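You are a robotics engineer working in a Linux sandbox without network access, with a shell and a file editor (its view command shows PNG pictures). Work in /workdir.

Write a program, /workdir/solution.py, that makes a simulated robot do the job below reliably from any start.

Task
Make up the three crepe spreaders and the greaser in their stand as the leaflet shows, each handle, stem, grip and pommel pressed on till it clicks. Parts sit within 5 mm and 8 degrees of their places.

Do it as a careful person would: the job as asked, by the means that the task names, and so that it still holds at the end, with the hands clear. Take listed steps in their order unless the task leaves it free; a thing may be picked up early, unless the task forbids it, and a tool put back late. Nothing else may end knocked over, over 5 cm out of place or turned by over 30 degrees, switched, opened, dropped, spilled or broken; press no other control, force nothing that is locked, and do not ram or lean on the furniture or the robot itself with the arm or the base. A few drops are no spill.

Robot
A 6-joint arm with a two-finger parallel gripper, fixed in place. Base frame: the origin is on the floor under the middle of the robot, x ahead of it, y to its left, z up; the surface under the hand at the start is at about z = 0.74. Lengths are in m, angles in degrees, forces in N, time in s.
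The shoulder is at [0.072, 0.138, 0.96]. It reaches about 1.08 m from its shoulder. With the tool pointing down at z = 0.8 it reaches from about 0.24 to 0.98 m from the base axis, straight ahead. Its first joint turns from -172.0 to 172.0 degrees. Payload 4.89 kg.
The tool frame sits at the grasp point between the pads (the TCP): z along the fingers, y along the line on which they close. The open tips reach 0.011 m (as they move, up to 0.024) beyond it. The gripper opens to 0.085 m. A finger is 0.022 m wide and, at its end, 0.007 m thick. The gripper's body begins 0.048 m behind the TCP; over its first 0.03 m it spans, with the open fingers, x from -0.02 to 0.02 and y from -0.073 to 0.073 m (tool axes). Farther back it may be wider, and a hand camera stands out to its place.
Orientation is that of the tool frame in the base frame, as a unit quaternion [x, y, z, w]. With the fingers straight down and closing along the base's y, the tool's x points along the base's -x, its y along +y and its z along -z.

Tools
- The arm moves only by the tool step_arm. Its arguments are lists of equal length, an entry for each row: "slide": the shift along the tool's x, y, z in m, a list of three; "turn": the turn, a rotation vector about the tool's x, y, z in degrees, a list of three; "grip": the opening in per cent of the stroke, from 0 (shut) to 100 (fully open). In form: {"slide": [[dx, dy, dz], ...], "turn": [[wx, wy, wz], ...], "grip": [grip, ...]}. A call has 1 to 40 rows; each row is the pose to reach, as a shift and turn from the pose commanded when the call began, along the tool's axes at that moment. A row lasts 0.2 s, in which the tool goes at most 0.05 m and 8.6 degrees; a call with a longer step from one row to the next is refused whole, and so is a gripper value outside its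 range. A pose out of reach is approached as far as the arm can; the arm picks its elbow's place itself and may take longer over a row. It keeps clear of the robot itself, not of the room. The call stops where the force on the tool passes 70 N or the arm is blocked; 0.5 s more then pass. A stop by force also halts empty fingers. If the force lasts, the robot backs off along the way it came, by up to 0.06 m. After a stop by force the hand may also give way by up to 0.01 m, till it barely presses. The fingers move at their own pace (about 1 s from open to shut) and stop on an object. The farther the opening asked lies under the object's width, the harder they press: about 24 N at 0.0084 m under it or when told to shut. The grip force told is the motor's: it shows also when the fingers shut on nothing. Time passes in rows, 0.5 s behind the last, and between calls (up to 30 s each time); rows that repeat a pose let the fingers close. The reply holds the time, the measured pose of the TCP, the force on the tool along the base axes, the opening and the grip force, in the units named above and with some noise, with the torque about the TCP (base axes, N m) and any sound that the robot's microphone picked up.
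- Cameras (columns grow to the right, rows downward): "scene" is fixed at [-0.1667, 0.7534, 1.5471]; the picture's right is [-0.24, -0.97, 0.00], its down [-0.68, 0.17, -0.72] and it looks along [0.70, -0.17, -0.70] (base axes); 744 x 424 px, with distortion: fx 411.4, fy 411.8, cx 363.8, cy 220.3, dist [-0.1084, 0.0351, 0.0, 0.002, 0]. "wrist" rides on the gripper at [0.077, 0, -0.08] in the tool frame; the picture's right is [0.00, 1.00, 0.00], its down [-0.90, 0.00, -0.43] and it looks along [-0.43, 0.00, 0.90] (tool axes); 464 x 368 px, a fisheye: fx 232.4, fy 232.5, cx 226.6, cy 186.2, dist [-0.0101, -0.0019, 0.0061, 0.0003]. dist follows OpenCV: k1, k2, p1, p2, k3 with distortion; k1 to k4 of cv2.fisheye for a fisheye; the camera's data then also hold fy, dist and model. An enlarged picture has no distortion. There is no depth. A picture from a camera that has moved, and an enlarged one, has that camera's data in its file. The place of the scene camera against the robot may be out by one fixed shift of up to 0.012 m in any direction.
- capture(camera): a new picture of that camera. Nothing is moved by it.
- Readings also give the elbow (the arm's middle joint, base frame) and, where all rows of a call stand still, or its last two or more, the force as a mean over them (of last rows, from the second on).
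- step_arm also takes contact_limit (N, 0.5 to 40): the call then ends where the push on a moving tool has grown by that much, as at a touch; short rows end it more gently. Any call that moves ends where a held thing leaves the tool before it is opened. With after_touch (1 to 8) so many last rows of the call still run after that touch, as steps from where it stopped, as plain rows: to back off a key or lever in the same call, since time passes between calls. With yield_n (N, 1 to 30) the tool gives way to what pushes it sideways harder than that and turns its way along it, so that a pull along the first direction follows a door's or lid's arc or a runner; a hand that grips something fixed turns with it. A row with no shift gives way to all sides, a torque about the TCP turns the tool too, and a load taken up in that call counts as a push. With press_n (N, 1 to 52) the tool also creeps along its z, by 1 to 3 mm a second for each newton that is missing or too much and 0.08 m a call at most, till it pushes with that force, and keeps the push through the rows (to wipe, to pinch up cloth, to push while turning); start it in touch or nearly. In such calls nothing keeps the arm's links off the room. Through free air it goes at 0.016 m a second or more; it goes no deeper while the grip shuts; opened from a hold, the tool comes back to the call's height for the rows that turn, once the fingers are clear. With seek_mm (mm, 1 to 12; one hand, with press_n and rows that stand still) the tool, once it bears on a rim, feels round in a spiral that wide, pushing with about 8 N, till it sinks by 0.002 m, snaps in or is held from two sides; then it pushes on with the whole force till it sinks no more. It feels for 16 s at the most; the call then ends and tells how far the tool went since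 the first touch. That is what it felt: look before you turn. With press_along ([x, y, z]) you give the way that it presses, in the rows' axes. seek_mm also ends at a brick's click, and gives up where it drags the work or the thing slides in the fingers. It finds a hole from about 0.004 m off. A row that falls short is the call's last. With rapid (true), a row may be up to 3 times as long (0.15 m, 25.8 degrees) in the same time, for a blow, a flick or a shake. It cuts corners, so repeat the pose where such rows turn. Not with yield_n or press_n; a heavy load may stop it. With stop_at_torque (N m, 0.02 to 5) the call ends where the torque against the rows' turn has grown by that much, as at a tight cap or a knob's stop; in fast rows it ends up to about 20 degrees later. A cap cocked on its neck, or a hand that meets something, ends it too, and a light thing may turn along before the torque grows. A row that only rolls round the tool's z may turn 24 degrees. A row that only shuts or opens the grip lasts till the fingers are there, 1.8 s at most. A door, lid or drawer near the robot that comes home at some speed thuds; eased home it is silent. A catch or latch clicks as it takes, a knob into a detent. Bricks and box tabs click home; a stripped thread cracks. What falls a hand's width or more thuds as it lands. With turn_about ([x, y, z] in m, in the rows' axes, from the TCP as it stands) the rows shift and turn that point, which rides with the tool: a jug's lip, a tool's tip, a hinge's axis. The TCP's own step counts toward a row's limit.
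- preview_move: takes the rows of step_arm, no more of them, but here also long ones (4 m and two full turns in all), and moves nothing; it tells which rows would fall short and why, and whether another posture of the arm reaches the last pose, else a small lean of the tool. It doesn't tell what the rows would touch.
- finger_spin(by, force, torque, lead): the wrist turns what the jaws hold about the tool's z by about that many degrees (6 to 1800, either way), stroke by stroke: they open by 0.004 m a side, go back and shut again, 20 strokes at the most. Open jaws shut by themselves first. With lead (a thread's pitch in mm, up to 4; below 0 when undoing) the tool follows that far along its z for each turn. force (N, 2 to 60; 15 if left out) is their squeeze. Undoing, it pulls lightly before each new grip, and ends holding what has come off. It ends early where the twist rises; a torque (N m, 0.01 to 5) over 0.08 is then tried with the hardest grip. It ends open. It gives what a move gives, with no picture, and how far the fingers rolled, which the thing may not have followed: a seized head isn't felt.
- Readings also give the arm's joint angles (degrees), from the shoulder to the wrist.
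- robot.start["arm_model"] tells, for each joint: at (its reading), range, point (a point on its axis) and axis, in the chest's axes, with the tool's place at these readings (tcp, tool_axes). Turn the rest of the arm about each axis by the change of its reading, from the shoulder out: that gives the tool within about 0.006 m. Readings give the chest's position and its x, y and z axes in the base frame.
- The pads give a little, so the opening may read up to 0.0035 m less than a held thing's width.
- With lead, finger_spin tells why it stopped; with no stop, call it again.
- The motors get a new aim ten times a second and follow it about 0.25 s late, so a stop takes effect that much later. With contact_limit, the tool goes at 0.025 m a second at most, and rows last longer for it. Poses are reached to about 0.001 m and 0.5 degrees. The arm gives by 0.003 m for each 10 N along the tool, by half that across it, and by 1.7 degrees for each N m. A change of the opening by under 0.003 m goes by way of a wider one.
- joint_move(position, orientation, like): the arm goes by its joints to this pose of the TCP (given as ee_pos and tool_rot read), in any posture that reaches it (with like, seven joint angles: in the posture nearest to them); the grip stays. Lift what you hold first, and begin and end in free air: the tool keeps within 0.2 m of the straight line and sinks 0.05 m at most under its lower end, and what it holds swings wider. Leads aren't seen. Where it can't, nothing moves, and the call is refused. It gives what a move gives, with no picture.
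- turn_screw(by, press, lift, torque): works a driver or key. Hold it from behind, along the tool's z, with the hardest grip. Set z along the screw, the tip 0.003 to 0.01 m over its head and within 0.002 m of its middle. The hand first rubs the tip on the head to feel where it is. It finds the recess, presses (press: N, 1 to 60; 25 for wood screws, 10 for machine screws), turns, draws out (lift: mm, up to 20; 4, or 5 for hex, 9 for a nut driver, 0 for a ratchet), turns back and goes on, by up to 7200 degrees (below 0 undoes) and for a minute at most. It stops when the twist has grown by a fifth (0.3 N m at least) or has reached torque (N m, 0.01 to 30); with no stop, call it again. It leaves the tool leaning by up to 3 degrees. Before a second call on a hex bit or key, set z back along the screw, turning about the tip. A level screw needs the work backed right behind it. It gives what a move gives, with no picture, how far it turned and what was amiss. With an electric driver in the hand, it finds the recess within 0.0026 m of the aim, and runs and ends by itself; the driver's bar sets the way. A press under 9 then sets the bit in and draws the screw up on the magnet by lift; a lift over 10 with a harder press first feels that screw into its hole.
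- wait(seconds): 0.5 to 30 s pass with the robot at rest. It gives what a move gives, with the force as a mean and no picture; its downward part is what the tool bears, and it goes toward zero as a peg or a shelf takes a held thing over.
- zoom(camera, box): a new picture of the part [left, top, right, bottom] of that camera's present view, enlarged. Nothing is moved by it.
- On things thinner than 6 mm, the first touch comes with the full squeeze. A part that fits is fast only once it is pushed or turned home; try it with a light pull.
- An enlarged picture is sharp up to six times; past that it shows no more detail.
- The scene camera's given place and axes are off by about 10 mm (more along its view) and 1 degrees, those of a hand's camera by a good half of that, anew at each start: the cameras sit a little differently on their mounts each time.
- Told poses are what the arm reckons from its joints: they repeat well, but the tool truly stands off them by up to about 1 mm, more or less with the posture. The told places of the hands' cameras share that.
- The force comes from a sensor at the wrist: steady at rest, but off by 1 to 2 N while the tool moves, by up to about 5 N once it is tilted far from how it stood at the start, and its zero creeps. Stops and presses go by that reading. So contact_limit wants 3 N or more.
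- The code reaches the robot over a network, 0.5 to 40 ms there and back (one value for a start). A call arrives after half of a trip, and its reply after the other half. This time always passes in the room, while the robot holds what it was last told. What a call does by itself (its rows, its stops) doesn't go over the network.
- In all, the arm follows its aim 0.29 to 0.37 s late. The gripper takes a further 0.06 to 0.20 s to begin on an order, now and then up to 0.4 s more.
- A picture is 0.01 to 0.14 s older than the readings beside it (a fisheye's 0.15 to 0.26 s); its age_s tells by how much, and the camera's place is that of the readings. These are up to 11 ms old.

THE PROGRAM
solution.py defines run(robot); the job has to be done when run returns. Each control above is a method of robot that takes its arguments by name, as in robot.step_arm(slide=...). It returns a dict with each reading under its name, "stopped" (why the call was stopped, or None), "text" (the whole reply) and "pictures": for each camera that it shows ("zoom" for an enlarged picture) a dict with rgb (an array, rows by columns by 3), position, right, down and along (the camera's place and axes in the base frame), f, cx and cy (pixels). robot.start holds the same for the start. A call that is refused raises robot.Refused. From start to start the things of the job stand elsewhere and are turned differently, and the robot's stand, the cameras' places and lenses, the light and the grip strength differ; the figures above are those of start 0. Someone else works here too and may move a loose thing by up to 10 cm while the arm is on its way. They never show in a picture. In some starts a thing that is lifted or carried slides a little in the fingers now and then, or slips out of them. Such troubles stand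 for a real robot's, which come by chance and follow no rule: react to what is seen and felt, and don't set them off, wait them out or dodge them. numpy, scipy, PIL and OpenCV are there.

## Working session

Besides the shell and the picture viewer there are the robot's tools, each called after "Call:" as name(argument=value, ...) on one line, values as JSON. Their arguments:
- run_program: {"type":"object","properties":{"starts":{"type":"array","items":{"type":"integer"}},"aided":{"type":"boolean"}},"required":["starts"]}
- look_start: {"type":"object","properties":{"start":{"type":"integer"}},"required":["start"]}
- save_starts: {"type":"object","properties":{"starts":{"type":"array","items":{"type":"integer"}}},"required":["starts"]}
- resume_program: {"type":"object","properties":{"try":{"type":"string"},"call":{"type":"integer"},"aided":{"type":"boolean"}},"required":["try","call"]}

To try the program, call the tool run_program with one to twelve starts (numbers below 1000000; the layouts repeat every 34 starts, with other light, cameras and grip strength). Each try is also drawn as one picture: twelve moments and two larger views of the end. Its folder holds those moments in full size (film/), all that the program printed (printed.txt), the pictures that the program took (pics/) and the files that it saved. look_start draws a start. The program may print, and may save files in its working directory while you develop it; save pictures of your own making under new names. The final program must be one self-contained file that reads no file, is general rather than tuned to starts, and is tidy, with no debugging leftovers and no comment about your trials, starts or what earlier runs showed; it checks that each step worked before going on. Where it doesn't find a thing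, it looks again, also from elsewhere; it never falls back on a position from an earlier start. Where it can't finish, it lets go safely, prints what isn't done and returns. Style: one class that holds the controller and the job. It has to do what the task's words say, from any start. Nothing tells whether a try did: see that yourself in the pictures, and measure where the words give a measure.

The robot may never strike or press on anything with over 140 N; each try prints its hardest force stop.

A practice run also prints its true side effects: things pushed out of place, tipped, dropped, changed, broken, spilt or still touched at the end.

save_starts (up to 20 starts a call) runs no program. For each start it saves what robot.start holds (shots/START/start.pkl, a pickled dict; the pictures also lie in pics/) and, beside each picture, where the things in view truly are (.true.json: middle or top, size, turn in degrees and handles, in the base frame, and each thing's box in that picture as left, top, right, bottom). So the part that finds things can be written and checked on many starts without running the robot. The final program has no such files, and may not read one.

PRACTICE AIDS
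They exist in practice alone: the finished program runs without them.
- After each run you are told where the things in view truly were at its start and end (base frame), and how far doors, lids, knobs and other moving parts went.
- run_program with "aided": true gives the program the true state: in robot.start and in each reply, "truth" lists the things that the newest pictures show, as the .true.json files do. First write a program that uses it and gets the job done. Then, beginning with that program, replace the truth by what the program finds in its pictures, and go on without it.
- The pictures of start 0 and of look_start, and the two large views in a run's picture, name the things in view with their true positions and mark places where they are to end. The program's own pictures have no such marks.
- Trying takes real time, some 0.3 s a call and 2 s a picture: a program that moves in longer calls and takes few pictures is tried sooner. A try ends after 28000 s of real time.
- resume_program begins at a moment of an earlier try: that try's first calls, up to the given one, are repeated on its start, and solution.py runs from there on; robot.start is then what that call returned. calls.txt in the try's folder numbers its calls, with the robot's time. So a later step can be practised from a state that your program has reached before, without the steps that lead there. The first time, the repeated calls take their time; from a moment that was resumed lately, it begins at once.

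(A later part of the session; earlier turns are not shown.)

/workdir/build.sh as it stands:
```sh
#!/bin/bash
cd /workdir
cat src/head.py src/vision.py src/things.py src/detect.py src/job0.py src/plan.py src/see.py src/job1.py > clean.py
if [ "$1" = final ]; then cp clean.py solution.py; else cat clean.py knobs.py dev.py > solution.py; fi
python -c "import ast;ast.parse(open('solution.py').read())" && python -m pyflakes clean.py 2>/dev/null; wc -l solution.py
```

Call:
run_program(starts=[140,143,146,149,152,155,158,161], aided=true)

```text
start 140: the program ran to its end; ended at 1090 s after 498 calls; force stops 0; side effects: none; picture: runs/034_start140/film.png
truly, at the start (base frame, m): spreader stand middle [0.615, 0.583, 0.756], turned -47.0 degrees; short spreader bar middle [0.351, 0.827, 0.76], turned -27.0 degrees; medium spreader bar middle [0.442, 0.681, 0.76], turned -51.0 degrees; long spreader bar middle [0.424, 0.775, 0.76], turned 157.0 degrees; felt puck middle [0.837, 0.637, 0.754], turned -169.0 degrees; short spreader handle middle [0.902, 0.331, 0.81], turned -30.0 degrees; red grip middle [0.53, 0.265, 0.757], turned 39.0 degrees; medium spreader handle middle [0.802, 0.389, 0.822], turned -30.0 degrees; green grip middle [0.46, 0.441, 0.757], turned -115.0 degrees; long spreader handle middle [0.852, 0.36, 0.835], turned -30.0 degrees; blue grip middle [0.58, 0.403, 0.757], turned -136.0 degrees; greaser stem middle [0.956, 0.3, 0.797], turned -30.0 degrees; black pommel middle [0.704, 0.358, 0.756], turned -30.0 degrees
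truly, at the end (base frame, m): spreader stand middle [0.615, 0.583, 0.756], turned -47.0 degrees; short spreader bar middle [0.542, 0.669, 0.774], turned -47.0 degrees; medium spreader bar middle [0.588, 0.62, 0.774], turned -47.0 degrees; long spreader bar middle [0.634, 0.571, 0.774], turned 133.0 degrees; felt puck middle [0.687, 0.516, 0.775], turned -144.0 degrees; short spreader handle middle [0.543, 0.67, 0.842], turned -32.0 degrees; red grip middle [0.543, 0.67, 0.895], turned -127.0 degrees; medium spreader handle middle [0.588, 0.62, 0.854], turned -37.0 degrees; green grip middle [0.588, 0.62, 0.92], turned -115.0 degrees; long spreader handle middle [0.634, 0.571, 0.867], turned 141.0 degrees; blue grip middle [0.634, 0.571, 0.945], turned -129.0 degrees; greaser stem middle [0.687, 0.516, 0.81], turned -27.0 degrees; black pommel middle [0.687, 0.516, 0.848], turned -47.0 degrees
Looking again: the long bar slipped out of the fingers.
Looking again: the long handle slipped out of the fingers.
Looking again: the green grip slipped out of the fingers.
Looking again: the red grip slipped out of the fingers.
Looking again: the greaser stem slipped out of the fingers.
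The spreaders and the greaser are made up.
real 1228 cpu 106 views 168

start 143: the program ran to its end; ended at 637 s after 344 calls; force stops 0; side effects: none; picture: runs/034_start143/film.png
truly, at the start (base frame, m): spreader stand middle [0.559, 0.416, 0.756], turned -140.0 degrees; short spreader bar middle [0.333, 0.781, 0.76], turned -177.0 degrees; medium spreader bar middle [0.432, 0.653, 0.76], turned -117.0 degrees; long spreader bar middle [0.295, 0.55, 0.76], turned -77.0 degrees; felt puck middle [0.701, 0.206, 0.754], turned 68.0 degrees; short spreader handle middle [0.869, 0.229, 0.81], turned -53.0 degrees; red grip middle [0.672, 0.109, 0.757], turned 37.0 degrees; medium spreader handle middle [0.799, 0.321, 0.822], turned -53.0 degrees; green grip middle [0.876, 0.341, 0.757], turned -84.0 degrees; long spreader handle middle [0.834, 0.275, 0.835], turned -53.0 degrees; blue grip middle [0.804, 0.14, 0.757], turned -149.0 degrees; greaser stem middle [0.906, 0.179, 0.797], turned -53.0 degrees; black pommel middle [0.607, 0.152, 0.756], turned 81.0 degrees
truly, at the end (base frame, m): spreader stand middle [0.559, 0.416, 0.756], turned -140.0 degrees; short spreader bar middle [0.648, 0.484, 0.774], turned 40.0 degrees; medium spreader bar middle [0.596, 0.441, 0.774], turned -140.0 degrees; long spreader bar middle [0.546, 0.397, 0.774], turned -140.0 degrees; felt puck middle [0.488, 0.348, 0.775], turned 63.0 degrees; short spreader handle middle [0.648, 0.484, 0.842], turned -27.0 degrees; red grip middle [0.648, 0.484, 0.895], turned 69.0 degrees; medium spreader handle middle [0.596, 0.441, 0.854], turned -36.0 degrees; green grip middle [0.596, 0.441, 0.92], turned -82.0 degrees; long spreader handle middle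 [0.546, 0.397, 0.867], turned -35.0 degrees; blue grip middle [0.546, 0.397, 0.945], turned -121.0 degrees; greaser stem middle [0.488, 0.348, 0.81], turned -65.0 degrees; black pommel middle [0.488, 0.348, 0.848], turned 75.0 degrees
Looking again: the blue grip slipped out of the fingers.
The spreaders and the greaser are made up.
real 741 cpu 35 views 114

start 146: the program ran to its end; ended at 700 s after 348 calls; force stops 0; side effects: none; picture: runs/034_start146/film.png
truly, at the start (base frame, m): spreader stand middle [0.513, 0.502, 0.756], turned -46.0 degrees; short spreader bar middle [0.37, 0.342, 0.76], turned -134.0 degrees; medium spreader bar middle [0.209, 0.562, 0.76], turned -89.0 degrees; long spreader bar middle [0.133, 0.761, 0.76], turned -58.0 degrees; felt puck middle [0.505, 0.227, 0.754], turned -152.0 degrees; short spreader handle middle [0.717, 0.256, 0.81], turned -55.0 degrees; red grip middle [0.611, 0.18, 0.757], turned 55.0 degrees; medium spreader handle middle [0.65, 0.352, 0.822], turned -55.0 degrees; green grip middle [0.716, 0.132, 0.757], turned 68.0 degrees; long spreader handle middle [0.684, 0.304, 0.835], turned -55.0 degrees; blue grip middle [0.783, 0.481, 0.757], turned 94.0 degrees; greaser stem middle [0.752, 0.206, 0.797], turned -55.0 degrees; black pommel middle [0.421, 0.177, 0.756], turned -8.0 degrees
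truly, at the end (base frame, m): spreader stand middle [0.513, 0.502, 0.756], turned -46.0 degrees; short spreader bar middle [0.439, 0.586, 0.774], turned -46.0 degrees; medium spreader bar middle [0.486, 0.538, 0.774], turned -46.0 degrees; long spreader bar middle [0.532, 0.49, 0.774], turned -46.0 degrees; felt puck middle [0.586, 0.435, 0.775], turned -160.0 degrees; short spreader handle middle [0.439, 0.586, 0.842], turned 6.0 degrees; red grip middle [0.439, 0.586, 0.895], turned 147.0 degrees; medium spreader handle middle [0.485, 0.538, 0.854], turned -69.0 degrees; green grip middle [0.485, 0.538, 0.92], turned 45.0 degrees; long spreader handle middle [0.532, 0.49, 0.867], turned -32.0 degrees; blue grip middle [0.532, 0.49, 0.945], turned 109.0 degrees; greaser stem middle [0.586, 0.435, 0.81], turned -71.0 degrees; black pommel middle [0.586, 0.435, 0.848], turned -9.0 degrees
Looking again: the red grip slipped out of the fingers.
Looking again: the greaser stem slipped out of the fingers.
The spreaders and the greaser are made up.
real 795 cpu 51 views 118

start 149: the program ran to its end; ended at 1227 s after 547 calls; force stops 0; side effects: none; picture: runs/034_start149/film.png
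truly, at the start (base frame, m): spreader stand middle [0.552, 0.419, 0.756], turned 35.0 degrees; short spreader bar middle [0.448, 0.707, 0.76], turned 103.0 degrees; medium spreader bar middle [0.29, 0.478, 0.76], turned -139.0 degrees; long spreader bar middle [0.202, 0.7, 0.76], turned -168.0 degrees; felt puck middle [0.64, 0.219, 0.754], turned -91.0 degrees; short spreader handle middle [0.798, 0.222, 0.81], turned -58.0 degrees; red grip middle [0.771, 0.072, 0.757], turned 104.0 degrees; medium spreader handle middle [0.737, 0.32, 0.822], turned -58.0 degrees; green grip middle [0.928, 0.503, 0.757], turned -171.0 degrees; long spreader handle middle [0.768, 0.271, 0.835], turned -58.0 degrees; blue grip middle [0.915, 0.133, 0.757], turned 34.0 degrees; greaser stem middle [0.831, 0.169, 0.797], turned -58.0 degrees; black pommel middle [0.699, 0.133, 0.756], turned 47.0 degrees
truly, at the end (base frame, m): spreader stand middle [0.552, 0.419, 0.756], turned 35.0 degrees; short spreader bar middle [0.456, 0.36, 0.774], turned 35.0 degrees; medium spreader bar middle [0.511, 0.399, 0.774], turned 35.0 degrees; long spreader bar middle [0.567, 0.438, 0.774], turned 35.0 degrees; felt puck middle [0.627, 0.481, 0.775], turned -136.0 degrees; short spreader handle middle [0.456, 0.36, 0.842], turned -42.0 degrees; red grip middle [0.457, 0.36, 0.895], turned 138.0 degrees; medium spreader handle middle [0.511, 0.399, 0.854], turned -48.0 degrees; green grip middle [0.511, 0.399, 0.92], turned 6.0 degrees; long spreader handle middle [0.567, 0.438, 0.867], turned -42.0 degrees; blue grip middle [0.566, 0.438, 0.945], turned 4.0 degrees; greaser stem middle [0.627, 0.481, 0.81], turned -70.0 degrees; black pommel middle [0.627, 0.481, 0.848], turned 36.0 degrees
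Looking again: the blue grip slipped out of the fingers.
Looking again: the green grip slipped out of the fingers.
Looking again: the felt puck slipped out of the fingers.
The spreaders and the greaser are made up.
real 1363 cpu 107 views 178

start 152: the program ran to its end; ended at 1043 s after 554 calls; force stops 0; side effects: none; picture: runs/034_start152/film.png
truly, at the start (base frame, m): spreader stand middle [0.609, 0.284, 0.756], turned 134.0 degrees; short spreader bar middle [0.376, 0.708, 0.76], turned -98.0 degrees; medium spreader bar middle [0.375, 0.403, 0.76], turned -41.0 degrees; long spreader bar middle [0.563, 0.595, 0.76], turned -137.0 degrees; felt puck middle [0.779, 0.103, 0.754], turned -103.0 degrees; short spreader handle middle [0.895, 0.229, 0.81], turned -45.0 degrees; red grip middle [0.682, 0.45, 0.757], turned -158.0 degrees; medium spreader handle middle [0.813, 0.311, 0.822], turned -45.0 degrees; green grip middle [0.909, 0.102, 0.757], turned -30.0 degrees; long spreader handle middle [0.854, 0.27, 0.835], turned -45.0 degrees; blue grip middle [0.921, 0.3, 0.757], turned -111.0 degrees; greaser stem middle [0.939, 0.185, 0.797], turned -45.0 degrees; black pommel middle [0.955, 0.067, 0.756], turned -91.0 degrees; drilled block middle [0.877, 0.247, 0.758], turned -45.0 degrees
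truly, at the end (base frame, m): spreader stand middle [0.609, 0.284, 0.756], turned 134.0 degrees; short spreader bar middle [0.681, 0.198, 0.774], turned -46.0 degrees; medium spreader bar middle [0.635, 0.247, 0.774], turned -47.0 degrees; long spreader bar middle [0.59, 0.297, 0.774], turned -46.0 degrees; felt puck middle [0.536, 0.35, 0.775], turned -129.0 degrees; short spreader handle middle [0.681, 0.199, 0.842], turned -46.0 degrees; red grip middle [0.682, 0.199, 0.895], turned 178.0 degrees; medium spreader handle middle [0.635, 0.247, 0.854], turned -54.0 degrees; green grip middle [0.635, 0.247, 0.92], turned -15.0 degrees; long spreader handle middle [0.59, 0.297, 0.867], turned -178.0 degrees; blue grip middle [0.59, 0.297, 0.945], turned -134.0 degrees; greaser stem middle [0.536, 0.35, 0.81], turned -39.0 degrees; black pommel middle [0.536, 0.35, 0.848], turned -84.0 degrees
Looking again: the medium bar slipped out of the fingers.
Looking again: the long handle slipped out of the fingers.
Looking again: the green grip slipped out of the fingers.
Looking again: the felt puck slipped out of the fingers.
The spreaders and the greaser are made up.
real 1219 cpu 73 views 175

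start 155: the program ran to its end; ended at 1118 s after 486 calls; force stops 0; side effects: none; picture: runs/034_start155/film.png
truly, at the start (base frame, m): spreader stand middle [0.456, 0.426, 0.756], turned 133.0 degrees; short spreader bar middle [0.386, 0.711, 0.76], turned 125.0 degrees; medium spreader bar middle [0.453, 0.697, 0.76], turned 133.0 degrees; long spreader bar middle [0.21, 0.838, 0.76], turned -9.0 degrees; felt puck middle [0.623, 0.184, 0.754], turned 45.0 degrees; short spreader handle middle [0.763, 0.435, 0.81], turned -45.0 degrees; red grip middle [0.591, 0.582, 0.757], turned 14.0 degrees; medium spreader handle middle [0.681, 0.516, 0.822], turned -45.0 degrees; green grip middle [0.598, 0.284, 0.757], turned 124.0 degrees; long spreader handle middle [0.722, 0.475, 0.835], turned -45.0 degrees; blue grip middle [0.758, 0.323, 0.757], turned -43.0 degrees; greaser stem middle [0.808, 0.391, 0.797], turned -45.0 degrees; black pommel middle [0.875, 0.609, 0.756], turned -124.0 degrees
truly, at the end (base frame, m): spreader stand middle [0.456, 0.426, 0.756], turned 133.0 degrees; short spreader bar middle [0.529, 0.341, 0.774], turned 133.0 degrees; medium spreader bar middle [0.482, 0.389, 0.774], turned 133.0 degrees; long spreader bar middle [0.436, 0.438, 0.774], turned -47.0 degrees; felt puck middle [0.384, 0.494, 0.775], turned 120.0 degrees; short spreader handle middle [0.529, 0.341, 0.842], turned -62.0 degrees; red grip middle [0.529, 0.341, 0.895], turned -25.0 degrees; medium spreader handle middle [0.482, 0.389, 0.854], turned 109.0 degrees; green grip middle [0.482, 0.389, 0.92], turned 134.0 degrees; long spreader handle middle [0.437, 0.438, 0.867], turned -32.0 degrees; blue grip middle [0.437, 0.438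, 0.945], turned -23.0 degrees; greaser stem middle [0.384, 0.494, 0.81], turned -11.0 degrees; black pommel middle [0.384, 0.494, 0.848], turned 153.0 degrees
Looking again: the medium handle slipped out of the fingers.
Looking again: the green grip slipped out of the fingers.
Looking again: the greaser stem slipped out of the fingers.
Looking again: the black pommel slipped out of the fingers.
The spreaders and the greaser are made up.
real 1245 cpu 161 views 159

start 158: the program ran to its end; ended at 1005 s after 453 calls; force stops 0; side effects: none; picture: runs/034_start158/film.png
truly, at the start (base frame, m): spreader stand middle [0.603, 0.6, 0.756], turned 135.0 degrees; short spreader bar middle [0.249, 0.721, 0.76], turned -12.0 degrees; medium spreader bar middle [0.291, 0.549, 0.76], turned -28.0 degrees; long spreader bar middle [0.44, 0.784, 0.76], turned 136.0 degrees; felt puck middle [0.458, 0.464, 0.754], turned 134.0 degrees; short spreader handle middle [0.814, 0.332, 0.81], turned -45.0 degrees; red grip middle [0.748, 0.176, 0.757], turned 90.0 degrees; medium spreader handle middle [0.732, 0.414, 0.822], turned -45.0 degrees; green grip middle [0.621, 0.365, 0.757], turned 57.0 degrees; long spreader handle middle [0.773, 0.373, 0.835], turned -45.0 degrees; blue grip middle [0.486, 0.395, 0.757], turned -62.0 degrees; greaser stem middle [0.857, 0.288, 0.797], turned -45.0 degrees; black pommel middle [0.878, 0.429, 0.756], turned -162.0 degrees
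truly, at the end (base frame, m): spreader stand middle [0.603, 0.6, 0.756], turned 135.0 degrees; short spreader bar middle [0.678, 0.516, 0.774], turned -45.0 degrees; medium spreader bar middle [0.63, 0.563, 0.774], turned -45.0 degrees; long spreader bar middle [0.583, 0.611, 0.774], turned 135.0 degrees; felt puck middle [0.529, 0.665, 0.775], turned 180.0 degrees; short spreader handle middle [0.679, 0.517, 0.842], turned -53.0 degrees; red grip middle [0.679, 0.517, 0.895], turned 35.0 degrees; medium spreader handle middle [0.63, 0.563, 0.854], turned -61.0 degrees; green grip middle [0.631, 0.563, 0.92], turned 34.0 degrees; long spreader handle middle [0.583, 0.611, 0.867], turned -22.0 degrees; blue grip middle [0.583, 0.611, 0.945], turned -84.0 degrees; greaser stem middle [0.529, 0.665, 0.81], turned -145.0 degrees; black pommel middle [0.529, 0.665, 0.848], turned -177.0 degrees
Looking again: the short bar slipped out of the fingers.
Looking again: the red grip slipped out of the fingers.
Looking again: the greaser stem slipped out of the fingers.
The spreaders and the greaser are made up.
real 1125 cpu 96 views 160

start 161: the program ran to its end; ended at 960 s after 456 calls; force stops 0; side effects: none; picture: runs/034_start161/film.png
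truly, at the start (base frame, m): spreader stand middle [0.625, 0.482, 0.756], turned 168.0 degrees; short spreader bar middle [0.723, 0.816, 0.76], turned 121.0 degrees; medium spreader bar middle [0.722, 0.679, 0.76], turned -100.0 degrees; long spreader bar middle [0.523, 0.714, 0.76], turned -97.0 degrees; felt puck middle [0.617, 0.249, 0.754], turned -30.0 degrees; short spreader handle middle [0.719, 0.148, 0.81], turned -95.0 degrees; red grip middle [0.914, 0.057, 0.757], turned -176.0 degrees; medium spreader handle middle [0.729, 0.263, 0.822], turned -95.0 degrees; green grip middle [0.59, 0.171, 0.757], turned 22.0 degrees; long spreader handle middle [0.724, 0.206, 0.835], turned -95.0 degrees; blue grip middle [0.534, 0.269, 0.757], turned -130.0 degrees; greaser stem middle [0.714, 0.086, 0.797], turned -95.0 degrees; black pommel middle [0.436, 0.243, 0.756], turned 175.0 degrees
truly, at the end (base frame, m): spreader stand middle [0.625, 0.482, 0.756], turned 168.0 degrees; short spreader bar middle [0.733, 0.452, 0.774], turned 168.0 degrees; medium spreader bar middle [0.668, 0.466, 0.774], turned -12.0 degrees; long spreader bar middle [0.602, 0.48, 0.774], turned -12.0 degrees; felt puck middle [0.527, 0.495, 0.775], turned -11.0 degrees; short spreader handle middle [0.733, 0.452, 0.842], turned -72.0 degrees; red grip middle [0.733, 0.451, 0.895], turned -142.0 degrees; medium spreader handle middle [0.668, 0.466, 0.854], turned -57.0 degrees; green grip middle [0.668, 0.466, 0.92], turned 40.0 degrees; long spreader handle middle [0.602, 0.48, 0.867], turned -72.0 degrees; blue grip middle [0.602, 0.48, 0.945], turned -118.0 degrees; greaser stem middle [0.527, 0.495, 0.81], turned -62.0 degrees; black pommel middle [0.527, 0.495, 0.848],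 turned -167.0 degrees
Looking again: the medium handle slipped out of the fingers.
Looking again: the blue grip slipped out of the fingers.
Looking again: the felt puck slipped out of the fingers.
Looking again: the greaser stem slipped out of the fingers.
The spreaders and the greaser are made up.
real 1104 cpu 84 views 158
```

```bash
cd /workdir && ./build.sh final && sed -n 1,545p solution.py
```

```text
2032 solution.py
"""Makes up three crepe spreaders and a greaser in their stand, in the order of the leaflet."""
from itertools import product
from types import SimpleNamespace as NS

import cv2
import numpy as np
from scipy.ndimage import gaussian_filter1d
from scipy.optimize import least_squares
from scipy.spatial import ConvexHull
from scipy.spatial.transform import Rotation as Rot

MM = 0.001
X, Y, UP = np.eye(3)

# The stand, in its own frame: (x, bar length) of each slot, the well, and their heights.
SLOTS = ((-0.112, 0.12), (-0.045, 0.15), (0.022, 0.18))
WELL_X, SEAT_Y = 0.098, 0.006
STAND_TOP, SLOT_FLOOR, WELL_FLOOR = 0.032, 0.014, 0.021
LETTERING = np.array([[x, y, STAND_TOP] for x in (-0.14, 0.13) for y in (-0.106, -0.088)])

# The drilled block that holds the handles and the stem: x of its holes, and the height of the parts' feet.
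RACK_HOLES, RACK_FLOOR = (-0.0902, -0.0316, 0.0261), 0.008
RACK_STEM, RACK_STEM_FLOOR = 0.088, 0.02

# The puck's top has a narrower bevel than its underside: its flat face is wider than this radius, the other smaller.
PUCK_FACE = 0.026

# Each colour as boxes: spans of the three tints, relative to the table top.
COLOURS = {
    'table': [((-0.07, 0.14), (-0.09, 0.09), (-1.2, 0.6))],
    'stand': [((-0.32, -0.05), (-0.02, 0.27), (-2.5, -0.1))],
    'wood': [((-0.36, 0.06), (0.16, 0.7), (-0.12, 2)), ((-0.3, 0.06), (0.21, 0.7), (-1.2, 2))],
    'red': [((0.25, 2), (-0.3, 0.3), (-2, 2))],
    'green': [((-2, -0.55), (0.1, 1.2), (-2, 2))],
    'blue': [((-2, -0.45), (-2, -0.33), (-2, 2))],
    'black': [((-0.6, -0.17), (-0.35, 0.02), (-3, -0.05)), ((-0.6, -0.04), (-0.35, 0.04), (-3, -0.5))],
    'pale': [((-0.55, -0.22), (-0.2, 0.14), (-0.15, 2))],
    'steel': [((-0.6, -0.14), (-0.25, 0.14), (-0.7, 2))],
}
GREYS = ('black', 'pale', 'steel')

STROKE = 0.085           # the gripper's widest opening
LEAST_BEND = 12          # degrees that the elbow keeps from straight
EASY_REACH = 0.93        # how far from the first joint the hand can still point straight down
PAD_DEPTH = 0.014        # from the finger tips to the point of the pads that holds a part
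PAD_HALF = 0.011         # half the width of a pad
FINGER_GAP = 0.016       # how much wider than a part the fingers open
LEAST_SPAN = 0.6         # the share of a part's width under which the fingers are empty
AWKWARD = 14             # the cost of a grasp from which on it is better to set a part down and grip it anew
TIGHT = 0.01             # the gap round the hand under which it goes by feel
HOVER = 0.05             # how far over a grasp or a seat the hand stops to look
# Offsets (ahead, aside, spin) by which one try after another feels for a seat, in units of the part's play.
PROBES = ((0, 0, 0), (0, 0, 0), (1, 0, 0), (-1, 0, 0), (0, 1, 0), (0, -1, 0), (2, 0, 1), (-2, 0, -1), (0, 0, 0))
TILTS = np.arange(-172.5, 181, 7.5)
# How a part is pushed: in steps of this length, with the hand turned by (heading from the push, tilt, roll).
SHOVE_STEP = 0.01
SHOVE_ATTITUDES = [(side, tilt, roll) for tilt in (0, 15, 30, 40, 50, 60) for roll in (90, -90, 0, 180, 45, -45)
                   for side in sorted(range(-160, 181, 20), key=abs) if tilt or roll == 90]


# ---------------------------------------------------------------- shapes

def lathe(*rings):
    """A convex round body from (radius, height) rings in mm."""
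    a = np.linspace(0, 2 * np.pi, 48, endpoint=False)
    cloud = np.concatenate([np.c_[r * np.cos(a), r * np.sin(a), np.full(len(a), z)] for r, z in rings])
    return NS(cloud=cloud * MM, round=True)


def brick(x, y, z, bevel=0.0):
    """A box from its three (low, high) spans in mm, with bevelled edges."""
    cloud = [[s[k] + (0 if axis == j else bevel * (1 - 2 * k)) for j, (s, k) in enumerate(zip((x, y, z), corner))]
             for corner in np.ndindex(2, 2, 2) for axis in range(3)]
    return NS(cloud=np.unique(cloud, axis=0) * MM, round=False)


def frame(p=(0, 0, 0), R=None):
    T = np.eye(4)
    T[:3, 3] = p
    if R is not None:
        T[:3, :3] = R
    return T


def turn(axis, degrees):
    return Rot.from_rotvec(np.multiply.outer(np.radians(degrees), axis)).as_matrix()


SPINS = np.stack([frame(R=R) for R in turn(UP, np.arange(0, 360, 7.5))])


def carry(T, points):
    return points @ T[:3, :3].T + T[:3, 3]


def yaw_of(T):
    return np.degrees(np.arctan2(T[1, 0], T[0, 0]))


def lean_of(T):
    return np.degrees(np.arccos(np.clip(T[2, 2], -1, 1)))


def wrap(degrees):
    return (degrees + 180) % 360 - 180


def nudged(T, x, pivot):
    """T shifted by x[:3] and turned by the rotation vector x[3:] about the pivot."""
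    R = Rot.from_rotvec(x[3:]).as_matrix()
    return frame(pivot + x[:3] - R @ pivot, R) @ T


def between(A, B, shares):
    """Poses on the straight way from A to B."""
    w = Rot.from_matrix(B[:3, :3] @ A[:3, :3].T).as_rotvec()
    return [nudged(A, np.r_[B[:3, 3] - A[:3, 3], w] * share, A[:3, 3]) for share in shares]


def apart(A, B):
    """The distance and the angle between two poses."""
    return np.linalg.norm(B[:3, 3] - A[:3, 3]), np.degrees(Rot.from_matrix(B[:3, :3] @ A[:3, :3].T).magnitude())


def raised(T, height):
    return frame(UP * height) @ T


# ---------------------------------------------------------------- pictures

def tints(rgb):
    """Red over green, green over blue and brightness, all as logarithms."""
    log = np.log(np.asarray(rgb, np.float32) + 4)
    return np.stack([log[..., 0] - log[..., 1], log[..., 1] - log[..., 2], log.mean(-1)], -1)


def likeness(tint, colour):
    """How well tints, taken relative to the table top, match a colour: 0 to 1."""
    soft = np.array([0.05, 0.05, 0.2], np.float32)
    inside = [(np.minimum(tint - low, high - tint) / soft).min(-1)
              for low, high in np.array(COLOURS[colour], np.float32).transpose(0, 2, 1)]
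    return np.clip(0.5 + np.max(inside, 0), 0, 1)


def place_of(picture):
    axes = np.c_[picture['right'], picture['down'], picture['along']]
    return frame(picture['position'], Rot.from_matrix(axes).as_matrix())


def project(view, points):
    q = (points - view.T[:3, 3]) @ view.T[:3, :3]
    x = q[..., :2] / np.maximum(q[..., 2:], 0.004)
    if view.dist is not None:
        r2 = np.minimum((x * x).sum(-1, keepdims=True), 1.6)
        x = x * (1 + view.dist[0] * r2 + view.dist[1] * r2 * r2)
    return x * view.f + view.centre


def ground(view, pixel, z):
    """The point at height z that a pixel of an undistorted picture shows."""
    ray = view.T[:3, :3] @ np.r_[(np.asarray(pixel) - view.centre) / view.f, 1]
    return view.T[:3, 3] + ray * (z - view.T[2, 3]) / min(ray[2], -0.05)


def sample(image, uv):
    """Values of an image at pixel places of any shape; nought outside it."""
    flat = np.clip(uv.reshape(-1, 2), -9, 9999).astype(np.float32)
    rows = np.resize(flat, (max(1, -(-len(flat) // 512)), 512, 2))
    out = cv2.remap(image, rows, None, cv2.INTER_LINEAR)
    return out.reshape((-1,) + image.shape[2:])[:len(flat)].reshape(uv.shape[:-1] + image.shape[2:])


def paint(view, clouds, grow=0):
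    """The mask of what convex clouds of points cover in a picture."""
    mask = np.zeros(view.rgb.shape[:2], np.uint8)
    for cloud in clouds:
        if ((cloud - view.T[:3, 3]) @ view.T[:3, 2]).max() > 0.01:
            corners = np.clip(project(view, cloud), -20000, 20000)
            cv2.fillConvexPoly(mask, cv2.convexHull(np.round(corners).astype(np.int32)), 1)
    if grow:
        kernel = np.ones((2 * abs(grow) + 1,) * 2, np.uint8)
        mask = cv2.dilate(mask, kernel) if grow > 0 else cv2.erode(mask, kernel)
    return mask


def clouds_of(thing, T=None, floor=-np.inf):
    """The corners of a thing's convex pieces, as far as they stand out of what it is sunk in."""
    clouds = [carry(thing.T if T is None else T, body.cloud) for body in thing.bodies]
    return [np.maximum(cloud, [-np.inf, -np.inf, floor]) for cloud in clouds if cloud[:, 2].max() > floor + 0.001]


def outline(view, thing, T):
    """Points on a thing's outline and their outward normals in the picture."""
    clouds = clouds_of(thing, T)
    points, normals = [], []
    hulls = [cv2.convexHull(project(view, cloud).astype(np.float32), returnPoints=False)[:, 0] for cloud in clouds]
    for k, (cloud, hull) in enumerate(zip(clouds, hulls)):
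        ring = cloud[np.r_[hull, hull[0]]]
        uv = project(view, ring)
        edge = np.diff(uv, axis=0)
        run = np.r_[0, np.cumsum(np.linalg.norm(edge, axis=1) + 1e-9)]
        at = np.linspace(0, run[-1], int(np.clip(run[-1] / 3, 24, 220)), endpoint=False)
        i = np.searchsorted(run, at, 'right') - 1
        share = ((at - run[i]) / (run[i + 1] - run[i]))[:, None]
        depth = np.maximum((ring - view.T[:3, 3]) @ view.T[:3, 2], 0.004)[:, None]
        share = share * depth[i] / (share * depth[i] + (1 - share) * depth[i + 1])
        point = ring[i] * (1 - share) + ring[i + 1] * share
        normal = edge[i, ::-1] * [1, -1] / (run[i + 1] - run[i])[:, None]
        spot = project(view, point)
        normal *= np.sign(((spot - uv.mean(0)) * normal).sum(1))[:, None]
        free = sample(paint(view, clouds[:k] + clouds[k + 1:], 2), spot) == 0
        points.append(point[free])
        normals.append(normal[free])
    return np.concatenate(points), np.concatenate(normals)


def rims(view, T):
    """Points on the edges of the stand's top, their normals, and which lie on its outer edge."""
    rows = []
    for x, y, w, l in [(x, SEAT_Y, 0.0096, l / 2 + 0.0009) for x, l in SLOTS] + [(0, 0, 0.15, 0.11)]:
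        outer = w > 0.1
        for s in (-1, 1):
            rows += [(x + s * w, y + t, s, 0, outer) for t in np.linspace(0.003 - l, l - 0.003, 30)]
            rows += [(x + t, y + s * l, 0, s, outer) for t in np.linspace(0.003 - w, w - 0.003, 30 if outer else 8)]
    for a in np.linspace(0, 2 * np.pi, 48, endpoint=False):
        rows.append((WELL_X + 0.0285 * np.cos(a), SEAT_Y + 0.0285 * np.sin(a), np.cos(a), np.sin(a), False))
    rows = np.array(rows, float)
    points = carry(T, np.c_[rows[:, :2], np.full(len(rows), STAND_TOP)])
    out = rows[:, 2:4] @ T[:3, :2].T
    spot = project(view, points)
    along = project(view, points + 1e-4 * np.cross(UP, out)) - spot
    normals = along[:, ::-1] * [1, -1] / (np.linalg.norm(along, axis=1)[:, None] + 1e-12)
    normals *= np.sign(((project(view, points + 1e-4 * out) - spot) * normals).sum(1))[:, None]
    outer = rows[:, 4] > 0
    keep = ~outer | (((view.T[:3, 3] - points) * out).sum(1) < -0.005)
    return points[keep], normals[keep], outer[keep]


def brow(view, thing, T):
    """Points on the near edge of a handle's top, and their normals in the picture, which point across that top."""
    eye = carry(np.linalg.inv(T), view.T[:3, 3]) - UP * thing.height
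    count = 13 if eye[2] > 0.3 * np.linalg.norm(eye) else 0
    out = turn(UP, np.degrees(np.arctan2(eye[1], eye[0])) + np.linspace(-50, 50, 13))[:count, :, 0]
    points = carry(T, out * 0.0053 + UP * thing.height)
    along = project(view, points + 1e-4 * np.cross(UP, out) @ T[:3, :3].T) - project(view, points)
    return points, along[:, ::-1] * [1, -1] / np.linalg.norm(along, axis=1)[:, None]


def edges(view, thing, T, reach, hidden, floor=-np.inf):
    """Where a picture shows a thing's edges, searched within reach (m) of where T puts them."""
    if thing.kind == 'stand':
        points, normals, outer = rims(view, T)
    else:
        points, normals = outline(view, thing, T)
        count = len(points)
        if thing.kind == 'handle':
            points, normals = (np.concatenate(pair) for pair in zip((points, normals), brow(view, thing, T)))
        outer = np.arange(len(points)) < count
    spot = project(view, points)
    far = np.linalg.norm(points - view.T[:3, 3], axis=1)
    framed = (spot.min(1) > 5) & (spot < np.subtract(hidden.shape[::-1], 6)).all(1)
    keep = framed & (points[:, 2] > floor) & (sample(1 - hidden, spot) > 0)
    points, normals, outer, spot, far = (a[keep] for a in (points, normals, outer, spot, far))
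    if not len(points):
        return NS(points=points, normals=normals, at=spot, good=outer)
    scale = view.f / np.median(far)
    span = float(np.clip(reach * scale, 2.5, 90))
    deep = int(np.clip((0.009 if thing.colour == 'black' else 0.005) * scale, 6, 90))
    steps = np.arange(-span - deep / 2, span + 3.01, 0.5)
    line = spot[:, None] + normals[:, None] * steps[:, None]
    side = (normals[:, ::-1] * [1, -1])[:, None]
    rgb = sum(sample(view.rgb, line + side * k) for k in (-1.2, 0, 1.2)) / 3
    slope = gaussian_filter1d(np.sqrt(rgb + 4), 1.6, axis=1, order=1) * 2
    tint = tints(gaussian_filter1d(rgb, 1.6, axis=1)) - view.table
    if thing.kind == 'stand':
        score = np.where(outer[:, None], slope[..., 0] + slope[..., 2] - 2 * slope[..., 1], slope.mean(-1) * 1.7)
    else:
        like = likeness(tint, thing.colour)
        within = np.max([np.roll(like, k, 1) for k in np.linspace(4, deep, 5).astype(int)], 0)
        beyond = np.roll(like, -5, 1)
        score = np.linalg.norm(slope, axis=-1) * within * np.where(outer[:, None], 1 - 0.85 * beyond, beyond)
        if thing.colour == 'black':
            score *= np.where(slope.sum(-1) > 0, 1, 0.3)
    score[:, :deep] = score[:, -5:] = 0
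    score *= sample(1 - hidden, line)
    i = np.clip((score / (1 + (steps / span) ** 2)).argmax(1), 5, len(steps) - 6)
    row = np.arange(len(i))
    sharp = score if thing.kind == 'stand' else np.linalg.norm(slope, axis=-1)
    i = i - 2 + np.stack([sharp[row, i + k] for k in range(-2, 3)]).argmax(0)
    a, b, c = (sharp[row, i + k] for k in (-1, 0, 1))
    offset = steps[i] + np.clip(0.25 * (a - c) / np.minimum(a - 2 * b + c, -1e-6), -0.5, 0.5)
    good = (score.max(1) > 0.12) & (b >= np.maximum(a, c))
    return NS(points=points, normals=normals, at=spot + normals * offset[:, None], good=good)


def fit(sights, thing, T, slack, reach, floor=-np.inf, about=None):
    """Fits a thing's pose to its edges in some sights: each a picture and the pieces that hide things in it.

    slack tells how far it may be from T: three shifts (m) and three turns (degrees) in the frame about.
    Returns the pose, the share of the visible edge that bears it out, and the length of that edge in points.
    """
    about = frame(carry(T, thing.middle)) if about is None else about
    basis = np.kron(np.eye(2), about[:3, :3]) * np.r_[slack[:3], np.radians(slack[3:])]
    pivot = about[:3, 3]
    views, hidden = zip(*[(view, view.hand | paint(view, covers, 3)) for view, covers in sights])
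    x, pose, share, count = np.zeros(6), T, 0.0, 0
    for span in [reach * 0.55 ** k for k in range(12) if reach * 0.55 ** k > 0.0007] + [0.0007] * 2:
        found = [edges(view, thing, pose, span, mask, floor) for view, mask in zip(views, hidden)]
        count = sum(len(e.good) for e in found)
        if sum(e.good.sum() for e in found) < 8:
            return NS(T=pose, share=0.0, count=count)
        local = [carry(np.linalg.inv(pose), e.points[e.good]) for e in found]

        def misfit(x):
            moved = nudged(T, basis @ x, pivot)
            return np.concatenate([((project(view, carry(moved, p)) - e.at[e.good]) * e.normals[e.good]).sum(1)
                                   for view, p, e in zip(views, local, found)])

        scale = max(0.8, 0.35 * span * views[0].f / np.linalg.norm(pivot - views[0].T[:3, 3]))
        r = misfit(x)
        J = np.stack([misfit(x + 1e-3 * e) - r for e in np.eye(6)], 1) / 1e-3
        step = np.zeros(6)
        for _ in range(6):
            weight = 1 / (1 + ((r + J @ step) / scale) ** 2) ** 1.5 / (2 * scale) ** 2
            step = -np.linalg.solve((J.T * weight) @ J + np.eye(6), (J.T * weight) @ r + x)
        x = x + step
        pose = nudged(T, basis @ x, pivot)
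        share = float((abs(misfit(x)) < 2 * scale).sum() / count)
    return NS(T=pose, share=share, count=count)


# ---------------------------------------------------------------- the things of the job

def new_thing(name, kind, colour, bodies, hole=None, **more):
    """A thing made of convex bodies; hole is the height and radius of a bore in one of its ends."""
    cloud = np.concatenate([body.cloud for body in bodies])
    size = np.cbrt(sum(np.ptp(body.cloud, axis=0).prod() for body in bodies))
    return NS(name=name, kind=kind, colour=colour, bodies=bodies, hole=hole, cloud=cloud, size=size,
              middle=(cloud.min(0) + cloud.max(0)) / 2, height=cloud[:, 2].max(), round=bodies[0].round,
              T=None, on=None, home=False, last_seen=None, last_axis=UP, doubts=0, **more)


def new_part(name, kind, colour, bodies, base, seat, depth, width, holds, rests, hole=None):
    """A part that goes depth into or over its base, to the pose seat in the base's frame.

    It is gripped across its width, at one of the heights in holds, and stays on a table in the attitudes in rests.
    """
    part = new_thing(name, kind, colour, bodies, hole, base=base, seat=seat, depth=depth, width=width, rests=rests,
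                     clicks=kind not in ('bar', 'puck'), misses=0, haunts=[])
    part.grasps = grasps_of(part, holds)
    return part


def new_fixtures():
    stand = new_thing('stand', 'stand', 'stand', [brick((-150, 150), (-110, 110), (0, 32))])
    rack = new_thing('rack', 'rack', 'wood', [brick((-120, 120), (-32, 32), (0, 36))])
    card = NS(cloud=np.array([[x, y, z] for x in (-210, 210) for y, z in ((-96.5, 0), (37.5, 265))]) * MM, round=False)
    return stand, rack, new_thing('leaflet', 'leaflet', 'pale', [card])


def new_parts(stand):
    """The parts, in the order of the leaflet's steps."""
    bars, handles, grips = [], [], []
    any_way = list(turn(Y, [0, 90, 180]))
    for (x, length), size, colour, tall in zip(SLOTS, ('short', 'medium', 'long'), ('red', 'green', 'blue'),
                                               (124, 149, 174)):
        block = [brick((-length / 2 / MM, length / 2 / MM), (-9, 9), (0, 40), 1.1)]
        bars.append(new_part(f'{size} bar', 'bar', 'wood', block, stand, frame([x, SEAT_Y, SLOT_FLOOR], turn(UP, 90)),
                             0.018, 0.018, [0.036, 0.039, 0.02], any_way + [turn(X, 90)], (0.04, 0.005)))
        dowel = [lathe((5.5, 14), (6.5, 15), (6.5, tall - 1.2), (5.3, tall)), lathe((3.8, 0), (4.8, 1), (4.8, 14))]
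        handles.append(new_part(f'{size} handle', 'handle', 'wood', dowel, bars[-1], frame([0, 0, 0.026]),
                                0.014, 0.013, np.r_[tall - 20, tall - 12, tall - 45:8:-16] * MM, [turn(Y, 90)]))
        cap = [lathe((10.4, 0), (11.5, 2), (11.5, 29.7), (9.5, 33.5))]
        grips.append(new_part(f'{colour} grip', 'grip', colour, cap, handles[-1], frame([0, 0, (tall - 26) * MM]),
                              0.026, 0.023, [0.021, 0.025, 0.012], any_way, (0.0, 0.0065)))
    felt = [lathe((26.3, 0), (27.5, 1.2), (27.5, 26.8), (26.3, 28))]
    puck = new_part('felt puck', 'puck', 'pale', felt, stand, frame([WELL_X, SEAT_Y, WELL_FLOOR]),
                    0.011, 0.055, [0.028, 0.022, 0.014, 0.006, 0.0], any_way, (0.028, 0.005))
    pin = [lathe((25.4, 16), (26, 16.6), (26, 18.5), (25.4, 19.1)), lathe((6, 19), (6, 73), (5, 74)),
           lathe((3.5, 0), (4.5, 1), (4.5, 16))]
    stem = new_part('greaser stem', 'stem', 'steel', pin, puck, frame([0, 0, 0.012]),
                    0.016, 0.012, [0.056, 0.066, 0.044], turn(Y, [36, 110]))
    knob = [lathe((10, 5), (15.6, 13.7), (17, 24), (12, 32.7)), lathe((10, 0), (10, 5))]
    pommel = new_part('black pommel', 'pommel', 'black', knob, stem, frame([0, 0, 0.058]),
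                      0.016, 0.033, [0.023, 0.012], turn(Y, [0, 68, 95, 180]))
    return bars[::-1] + handles[::-1] + grips[::-1] + [puck, stem, pommel]


def rack_seats(part):
    """The poses in the rack's frame at which a part may stand in it."""
    if part.kind == 'handle':
        return [frame([x, 0, RACK_FLOOR]) for x in RACK_HOLES]
    return [frame([RACK_STEM, 0, RACK_STEM_FLOOR])] if part.kind == 'stem' else []


def resting(thing, R, point):
    """The pose of a thing that is turned by R and rests on a level surface, its middle over a point of it."""
    return frame(np.r_[(point - R @ thing.middle)[:2], point[2] - (thing.cloud @ R[2]).min()], R)


def upended(thing, T):
    """The pose T with a thing turned end over end in its place."""
    return T @ nudged(np.eye(4), np.r_[0, 0, 0, X * np.pi], thing.middle)


def squared(thing, R):
    """An attitude rid of a round thing's spin, and set level if it is nearly so."""
    if thing.round:
        R = R @ turn(UP, np.degrees(np.arctan2(R[2, 1], R[2, 0])))
    up = R @ np.where(abs(R[2]) < 0.09, 0, R[2])
    return Rot.from_rotvec(np.cross(up, UP) / np.linalg.norm(up)).as_matrix() @ R


def grasps_of(part, holds):
    """The ways to grip a part, cheapest first: the tool's pose in the part's frame, the width, and a cost."""
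    grasps = []

    def add(point, R, width, cost):
        grasps.append(NS(G=frame(point, R) @ frame([0, 0, PAD_DEPTH - tip_reach(width)]), width=width, cost=cost))

    shifts = (0,) if part.round else (0, -0.02, 0.02, -0.04, 0.04)
    for tilt in TILTS:
        R, cost = tool_axes(0, tilt), abs(tilt) / 12 + 0.2 * (tilt < 0)
        cos, sin = abs(R[2, 2]), abs(R[0, 2])
        for rank, height in enumerate(holds):
            for shift in shifts:
                add([shift, 0, height], R, part.width, cost + min(0.5 * rank ** 2, rank + 1) + abs(shift) * 40)
            # A thin part that lies flat has to be taken with the very tips.
            short = PAD_DEPTH * sin + PAD_HALF * cos + 0.002 - part.width / 2
            if part.round and short > 0 and sin > 0.45:
                add([-np.sign(tilt) * short, 0, height], R, part.width, cost + min(0.5 * rank ** 2, rank + 1) + 4)
        # Between two bars, only the upper end of a grip is to be had.
        if part.kind == 'grip' and cos > 0.8:
            add(part.middle - UP * np.sign(R[2, 2]) * (part.height / 2 + 0.004), R, part.width, cost + 6)
        # A low part that lies on its side can be taken across its height.
        if part.height < 0.05 and abs(tilt) < 65:
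            short = PAD_DEPTH * cos + PAD_HALF * sin + 0.003 - part.width / 2
            for side, shift in product((90, -90), shifts):
                point = part.middle + turn(X, side) @ [shift, 0, short]
                add(point, turn(X, side) @ R, part.height, cost + abs(shift) * 40 + 4)
    return sorted(grasps, key=lambda grasp: grasp.cost)


def mouth_of(part):
    """Points round the place where a part enters its base, in the frame of the seated part."""
    if part.kind == 'bar':
        half = part.bodies[0].cloud[:, 0].max()
        return np.array([[x, y, part.depth] for x in np.linspace(-half, half, 7) for y in (-0.01, 0.01)])
    radius = 0.028 if part.kind in ('puck', 'stem') else 0.008
    return turn(UP, np.arange(0, 360, 30))[:, :, 0] * radius + UP * part.depth


def squashed(part, hold, width):
    """A part as it looks between the fingers, which squash felt."""
    if part.kind != 'puck':
        return part
    across, squash = hold[1, :3], max(0.0, 1 - (width + 0.0005) / part.width)
    cloud = part.cloud - squash * np.outer((part.cloud - part.middle) @ across, across)
    return NS(**{**vars(part), 'bodies': [NS(cloud=cloud, round=True)]})


def solids_of(thing, T):
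    """A thing as boxes with rounded upright edges: (pose, half sizes, radius). The leaflet brings the wall along."""
    if thing.kind == 'leaflet':
        return [(T @ frame([0, -0.0295, 0.1325], turn(X, -26.8)), np.array([0.213, 0.003, 0.151]), 0.0),
                (T @ frame([0, 0.04, 0.09]), np.array([0.213, 0.06, 0.09]), 0.0),
                (T @ frame([0, 0.3, 0.5]), np.array([0.45, 0.19, 0.5]), 0.0)]
    solids = []
    for body in thing.bodies:
        low, high = body.cloud.min(0), body.cloud.max(0)
        half = (high - low) / 2
        solids.append((T @ frame((low + high) / 2), half * UP if body.round else half, half[0] * body.round))
    return solids


def gap_to(solids, centres, radii):
    """The least gap between each set of balls and the solids."""
    gap = np.full(centres.shape[:-2], 1.0)
    for T, half, radius in solids:
        q = abs((centres - T[:3, 3]) @ T[:3, :3]) - half
        flat = np.hypot(np.maximum(q[..., 0], 0), np.maximum(q[..., 1], 0)) - radius
        gap = np.minimum(gap, (np.hypot(np.maximum(flat, 0), np.maximum(q[..., 2], 0)) - radii).min(-1))
    return gap


def balls_of(thing):
    """Balls (x, y, z, radius) that fill a part."""
    balls = []
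    for T, half, radius in solids_of(thing, np.eye(4)):
        half = half + [radius, radius, 0]
        r = max(half.min(), 0.006)
        spans = [np.linspace(r - h, h - r, int(np.ceil((h - r) / r)) + 1) if h > r else [0] for h in half]
        spots = np.stack(np.meshgrid(*spans), -1).reshape(-1, 3)
        if radius:
            spots[:, :2] *= np.minimum(1, (radius - r) / (np.hypot(*spots[:, :2].T) + 1e-9)).clip(0)[:, None]
        balls.append(np.c_[carry(T, spots), np.full(len(spots), r)])
    return np.concatenate(balls)


# ---------------------------------------------------------------- the hand

def tip_reach(opening):
    """How far the finger tips stand beyond the tool's origin."""
    return 0.024 - 0.0572 + np.sqrt(0.0572 ** 2 - (opening / 2 - 0.0058) ** 2)


def hand_balls(opening, tip):
    """Balls (x, y, z, radius) round the hand and its camera, in the tool frame; the radii include a margin."""
    y, knee, heel = opening / 2, 0.056 + opening * 0.085, -0.06 - opening * 0.2
    finger = [(0.009, y + 0.004, tip - 0.002, 0.004), (0.008, y + 0.009, tip - 0.007, 0.0055)]
    finger += [(0.005, y + 0.006, tip - k, 0.008) for k in (0.008, 0.018, 0.028)]
    finger += [(0.009, y + 0.009, tip - 0.047, 0.013), (0.005, y + 0.024, tip - 0.047, 0.014),
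               (0.005, (y + 0.024 + knee) / 2, (tip - 0.047 + heel) / 2, 0.015), (0.005, knee, heel, 0.017),
               (0.007, y / 2 + 0.013, tip / 2 - 0.066, 0.018), (0.003, 0.045, -0.09, 0.022),
               (0.002, 0.013, -0.07, 0.024)]
    balls = [(sx * x, sy * y, z, r) for x, y, z, r in finger for sx in (-1, 1) for sy in (-1, 1)]
    balls += [(0.083, 0, -0.092, 0.029), (0.052, 0, -0.105, 0.02)] + [(-0.042, 0, z, 0.027) for z in (-0.094, -0.112)]
    balls += [(0, 0, z, 0.048) for z in np.arange(-0.105, -0.28, -0.028)]
    return np.array(balls)


def hand_clouds(opening):
    """Convex pieces of the hand that hide things from its camera."""
    y, tip, knee, heel = opening / 2, tip_reach(opening), 0.056 + opening * 0.085, -0.06 - opening * 0.2
    pieces = [[(0.011, y, tip), (0.011, y + 0.008, tip), (0.011, y, tip - 0.038), (0.011, y + 0.014, tip - 0.038)],
              [(0.0135, y + 0.006, tip - 0.042), (0.0135, y + 0.031, tip - 0.042), (0.0135, knee + 0.008, heel + 0.004),
               (0.0135, knee, heel - 0.01)],
              [(0.0195, y + 0.001, tip - 0.046), (0.0195, y + 0.012, tip - 0.041), (0.0195, y + 0.018, tip - 0.05),
               (0.0195, 0.005, -0.085), (0.0195, 0.022, -0.085)],
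              [(0.017, 0, -0.06), (0.017, 0.03, -0.06), (0.036, 0, -0.085), (0.036, 0.045, -0.085)]]
    return [np.array([(sx * x, sy * y, z) for x, y, z in piece for sx in (-1, 1)])
            for piece in pieces for sy in (-1, 1)]


def tool_axes(heading, tilt=0.0):
    """The tool's axes with its camera looking along heading and its fingers leaning that way by tilt."""
    return turn(UP, heading) @ turn(Y, 180 - tilt)


# ---------------------------------------------------------------- finding things from scratch

def table_tint(rgb):
    """The tints of the table top, which fills more of the picture than anything else so red."""
    tint = tints(cv2.GaussianBlur(rgb, (0, 0), 1.2)).reshape(-1, 3)
    red = tint[(tint[:, 0] > 0.22) & (tint[:, 0] - tint[:, 1] > 0.17) & (tint[:, 2] > 3.4)]
```

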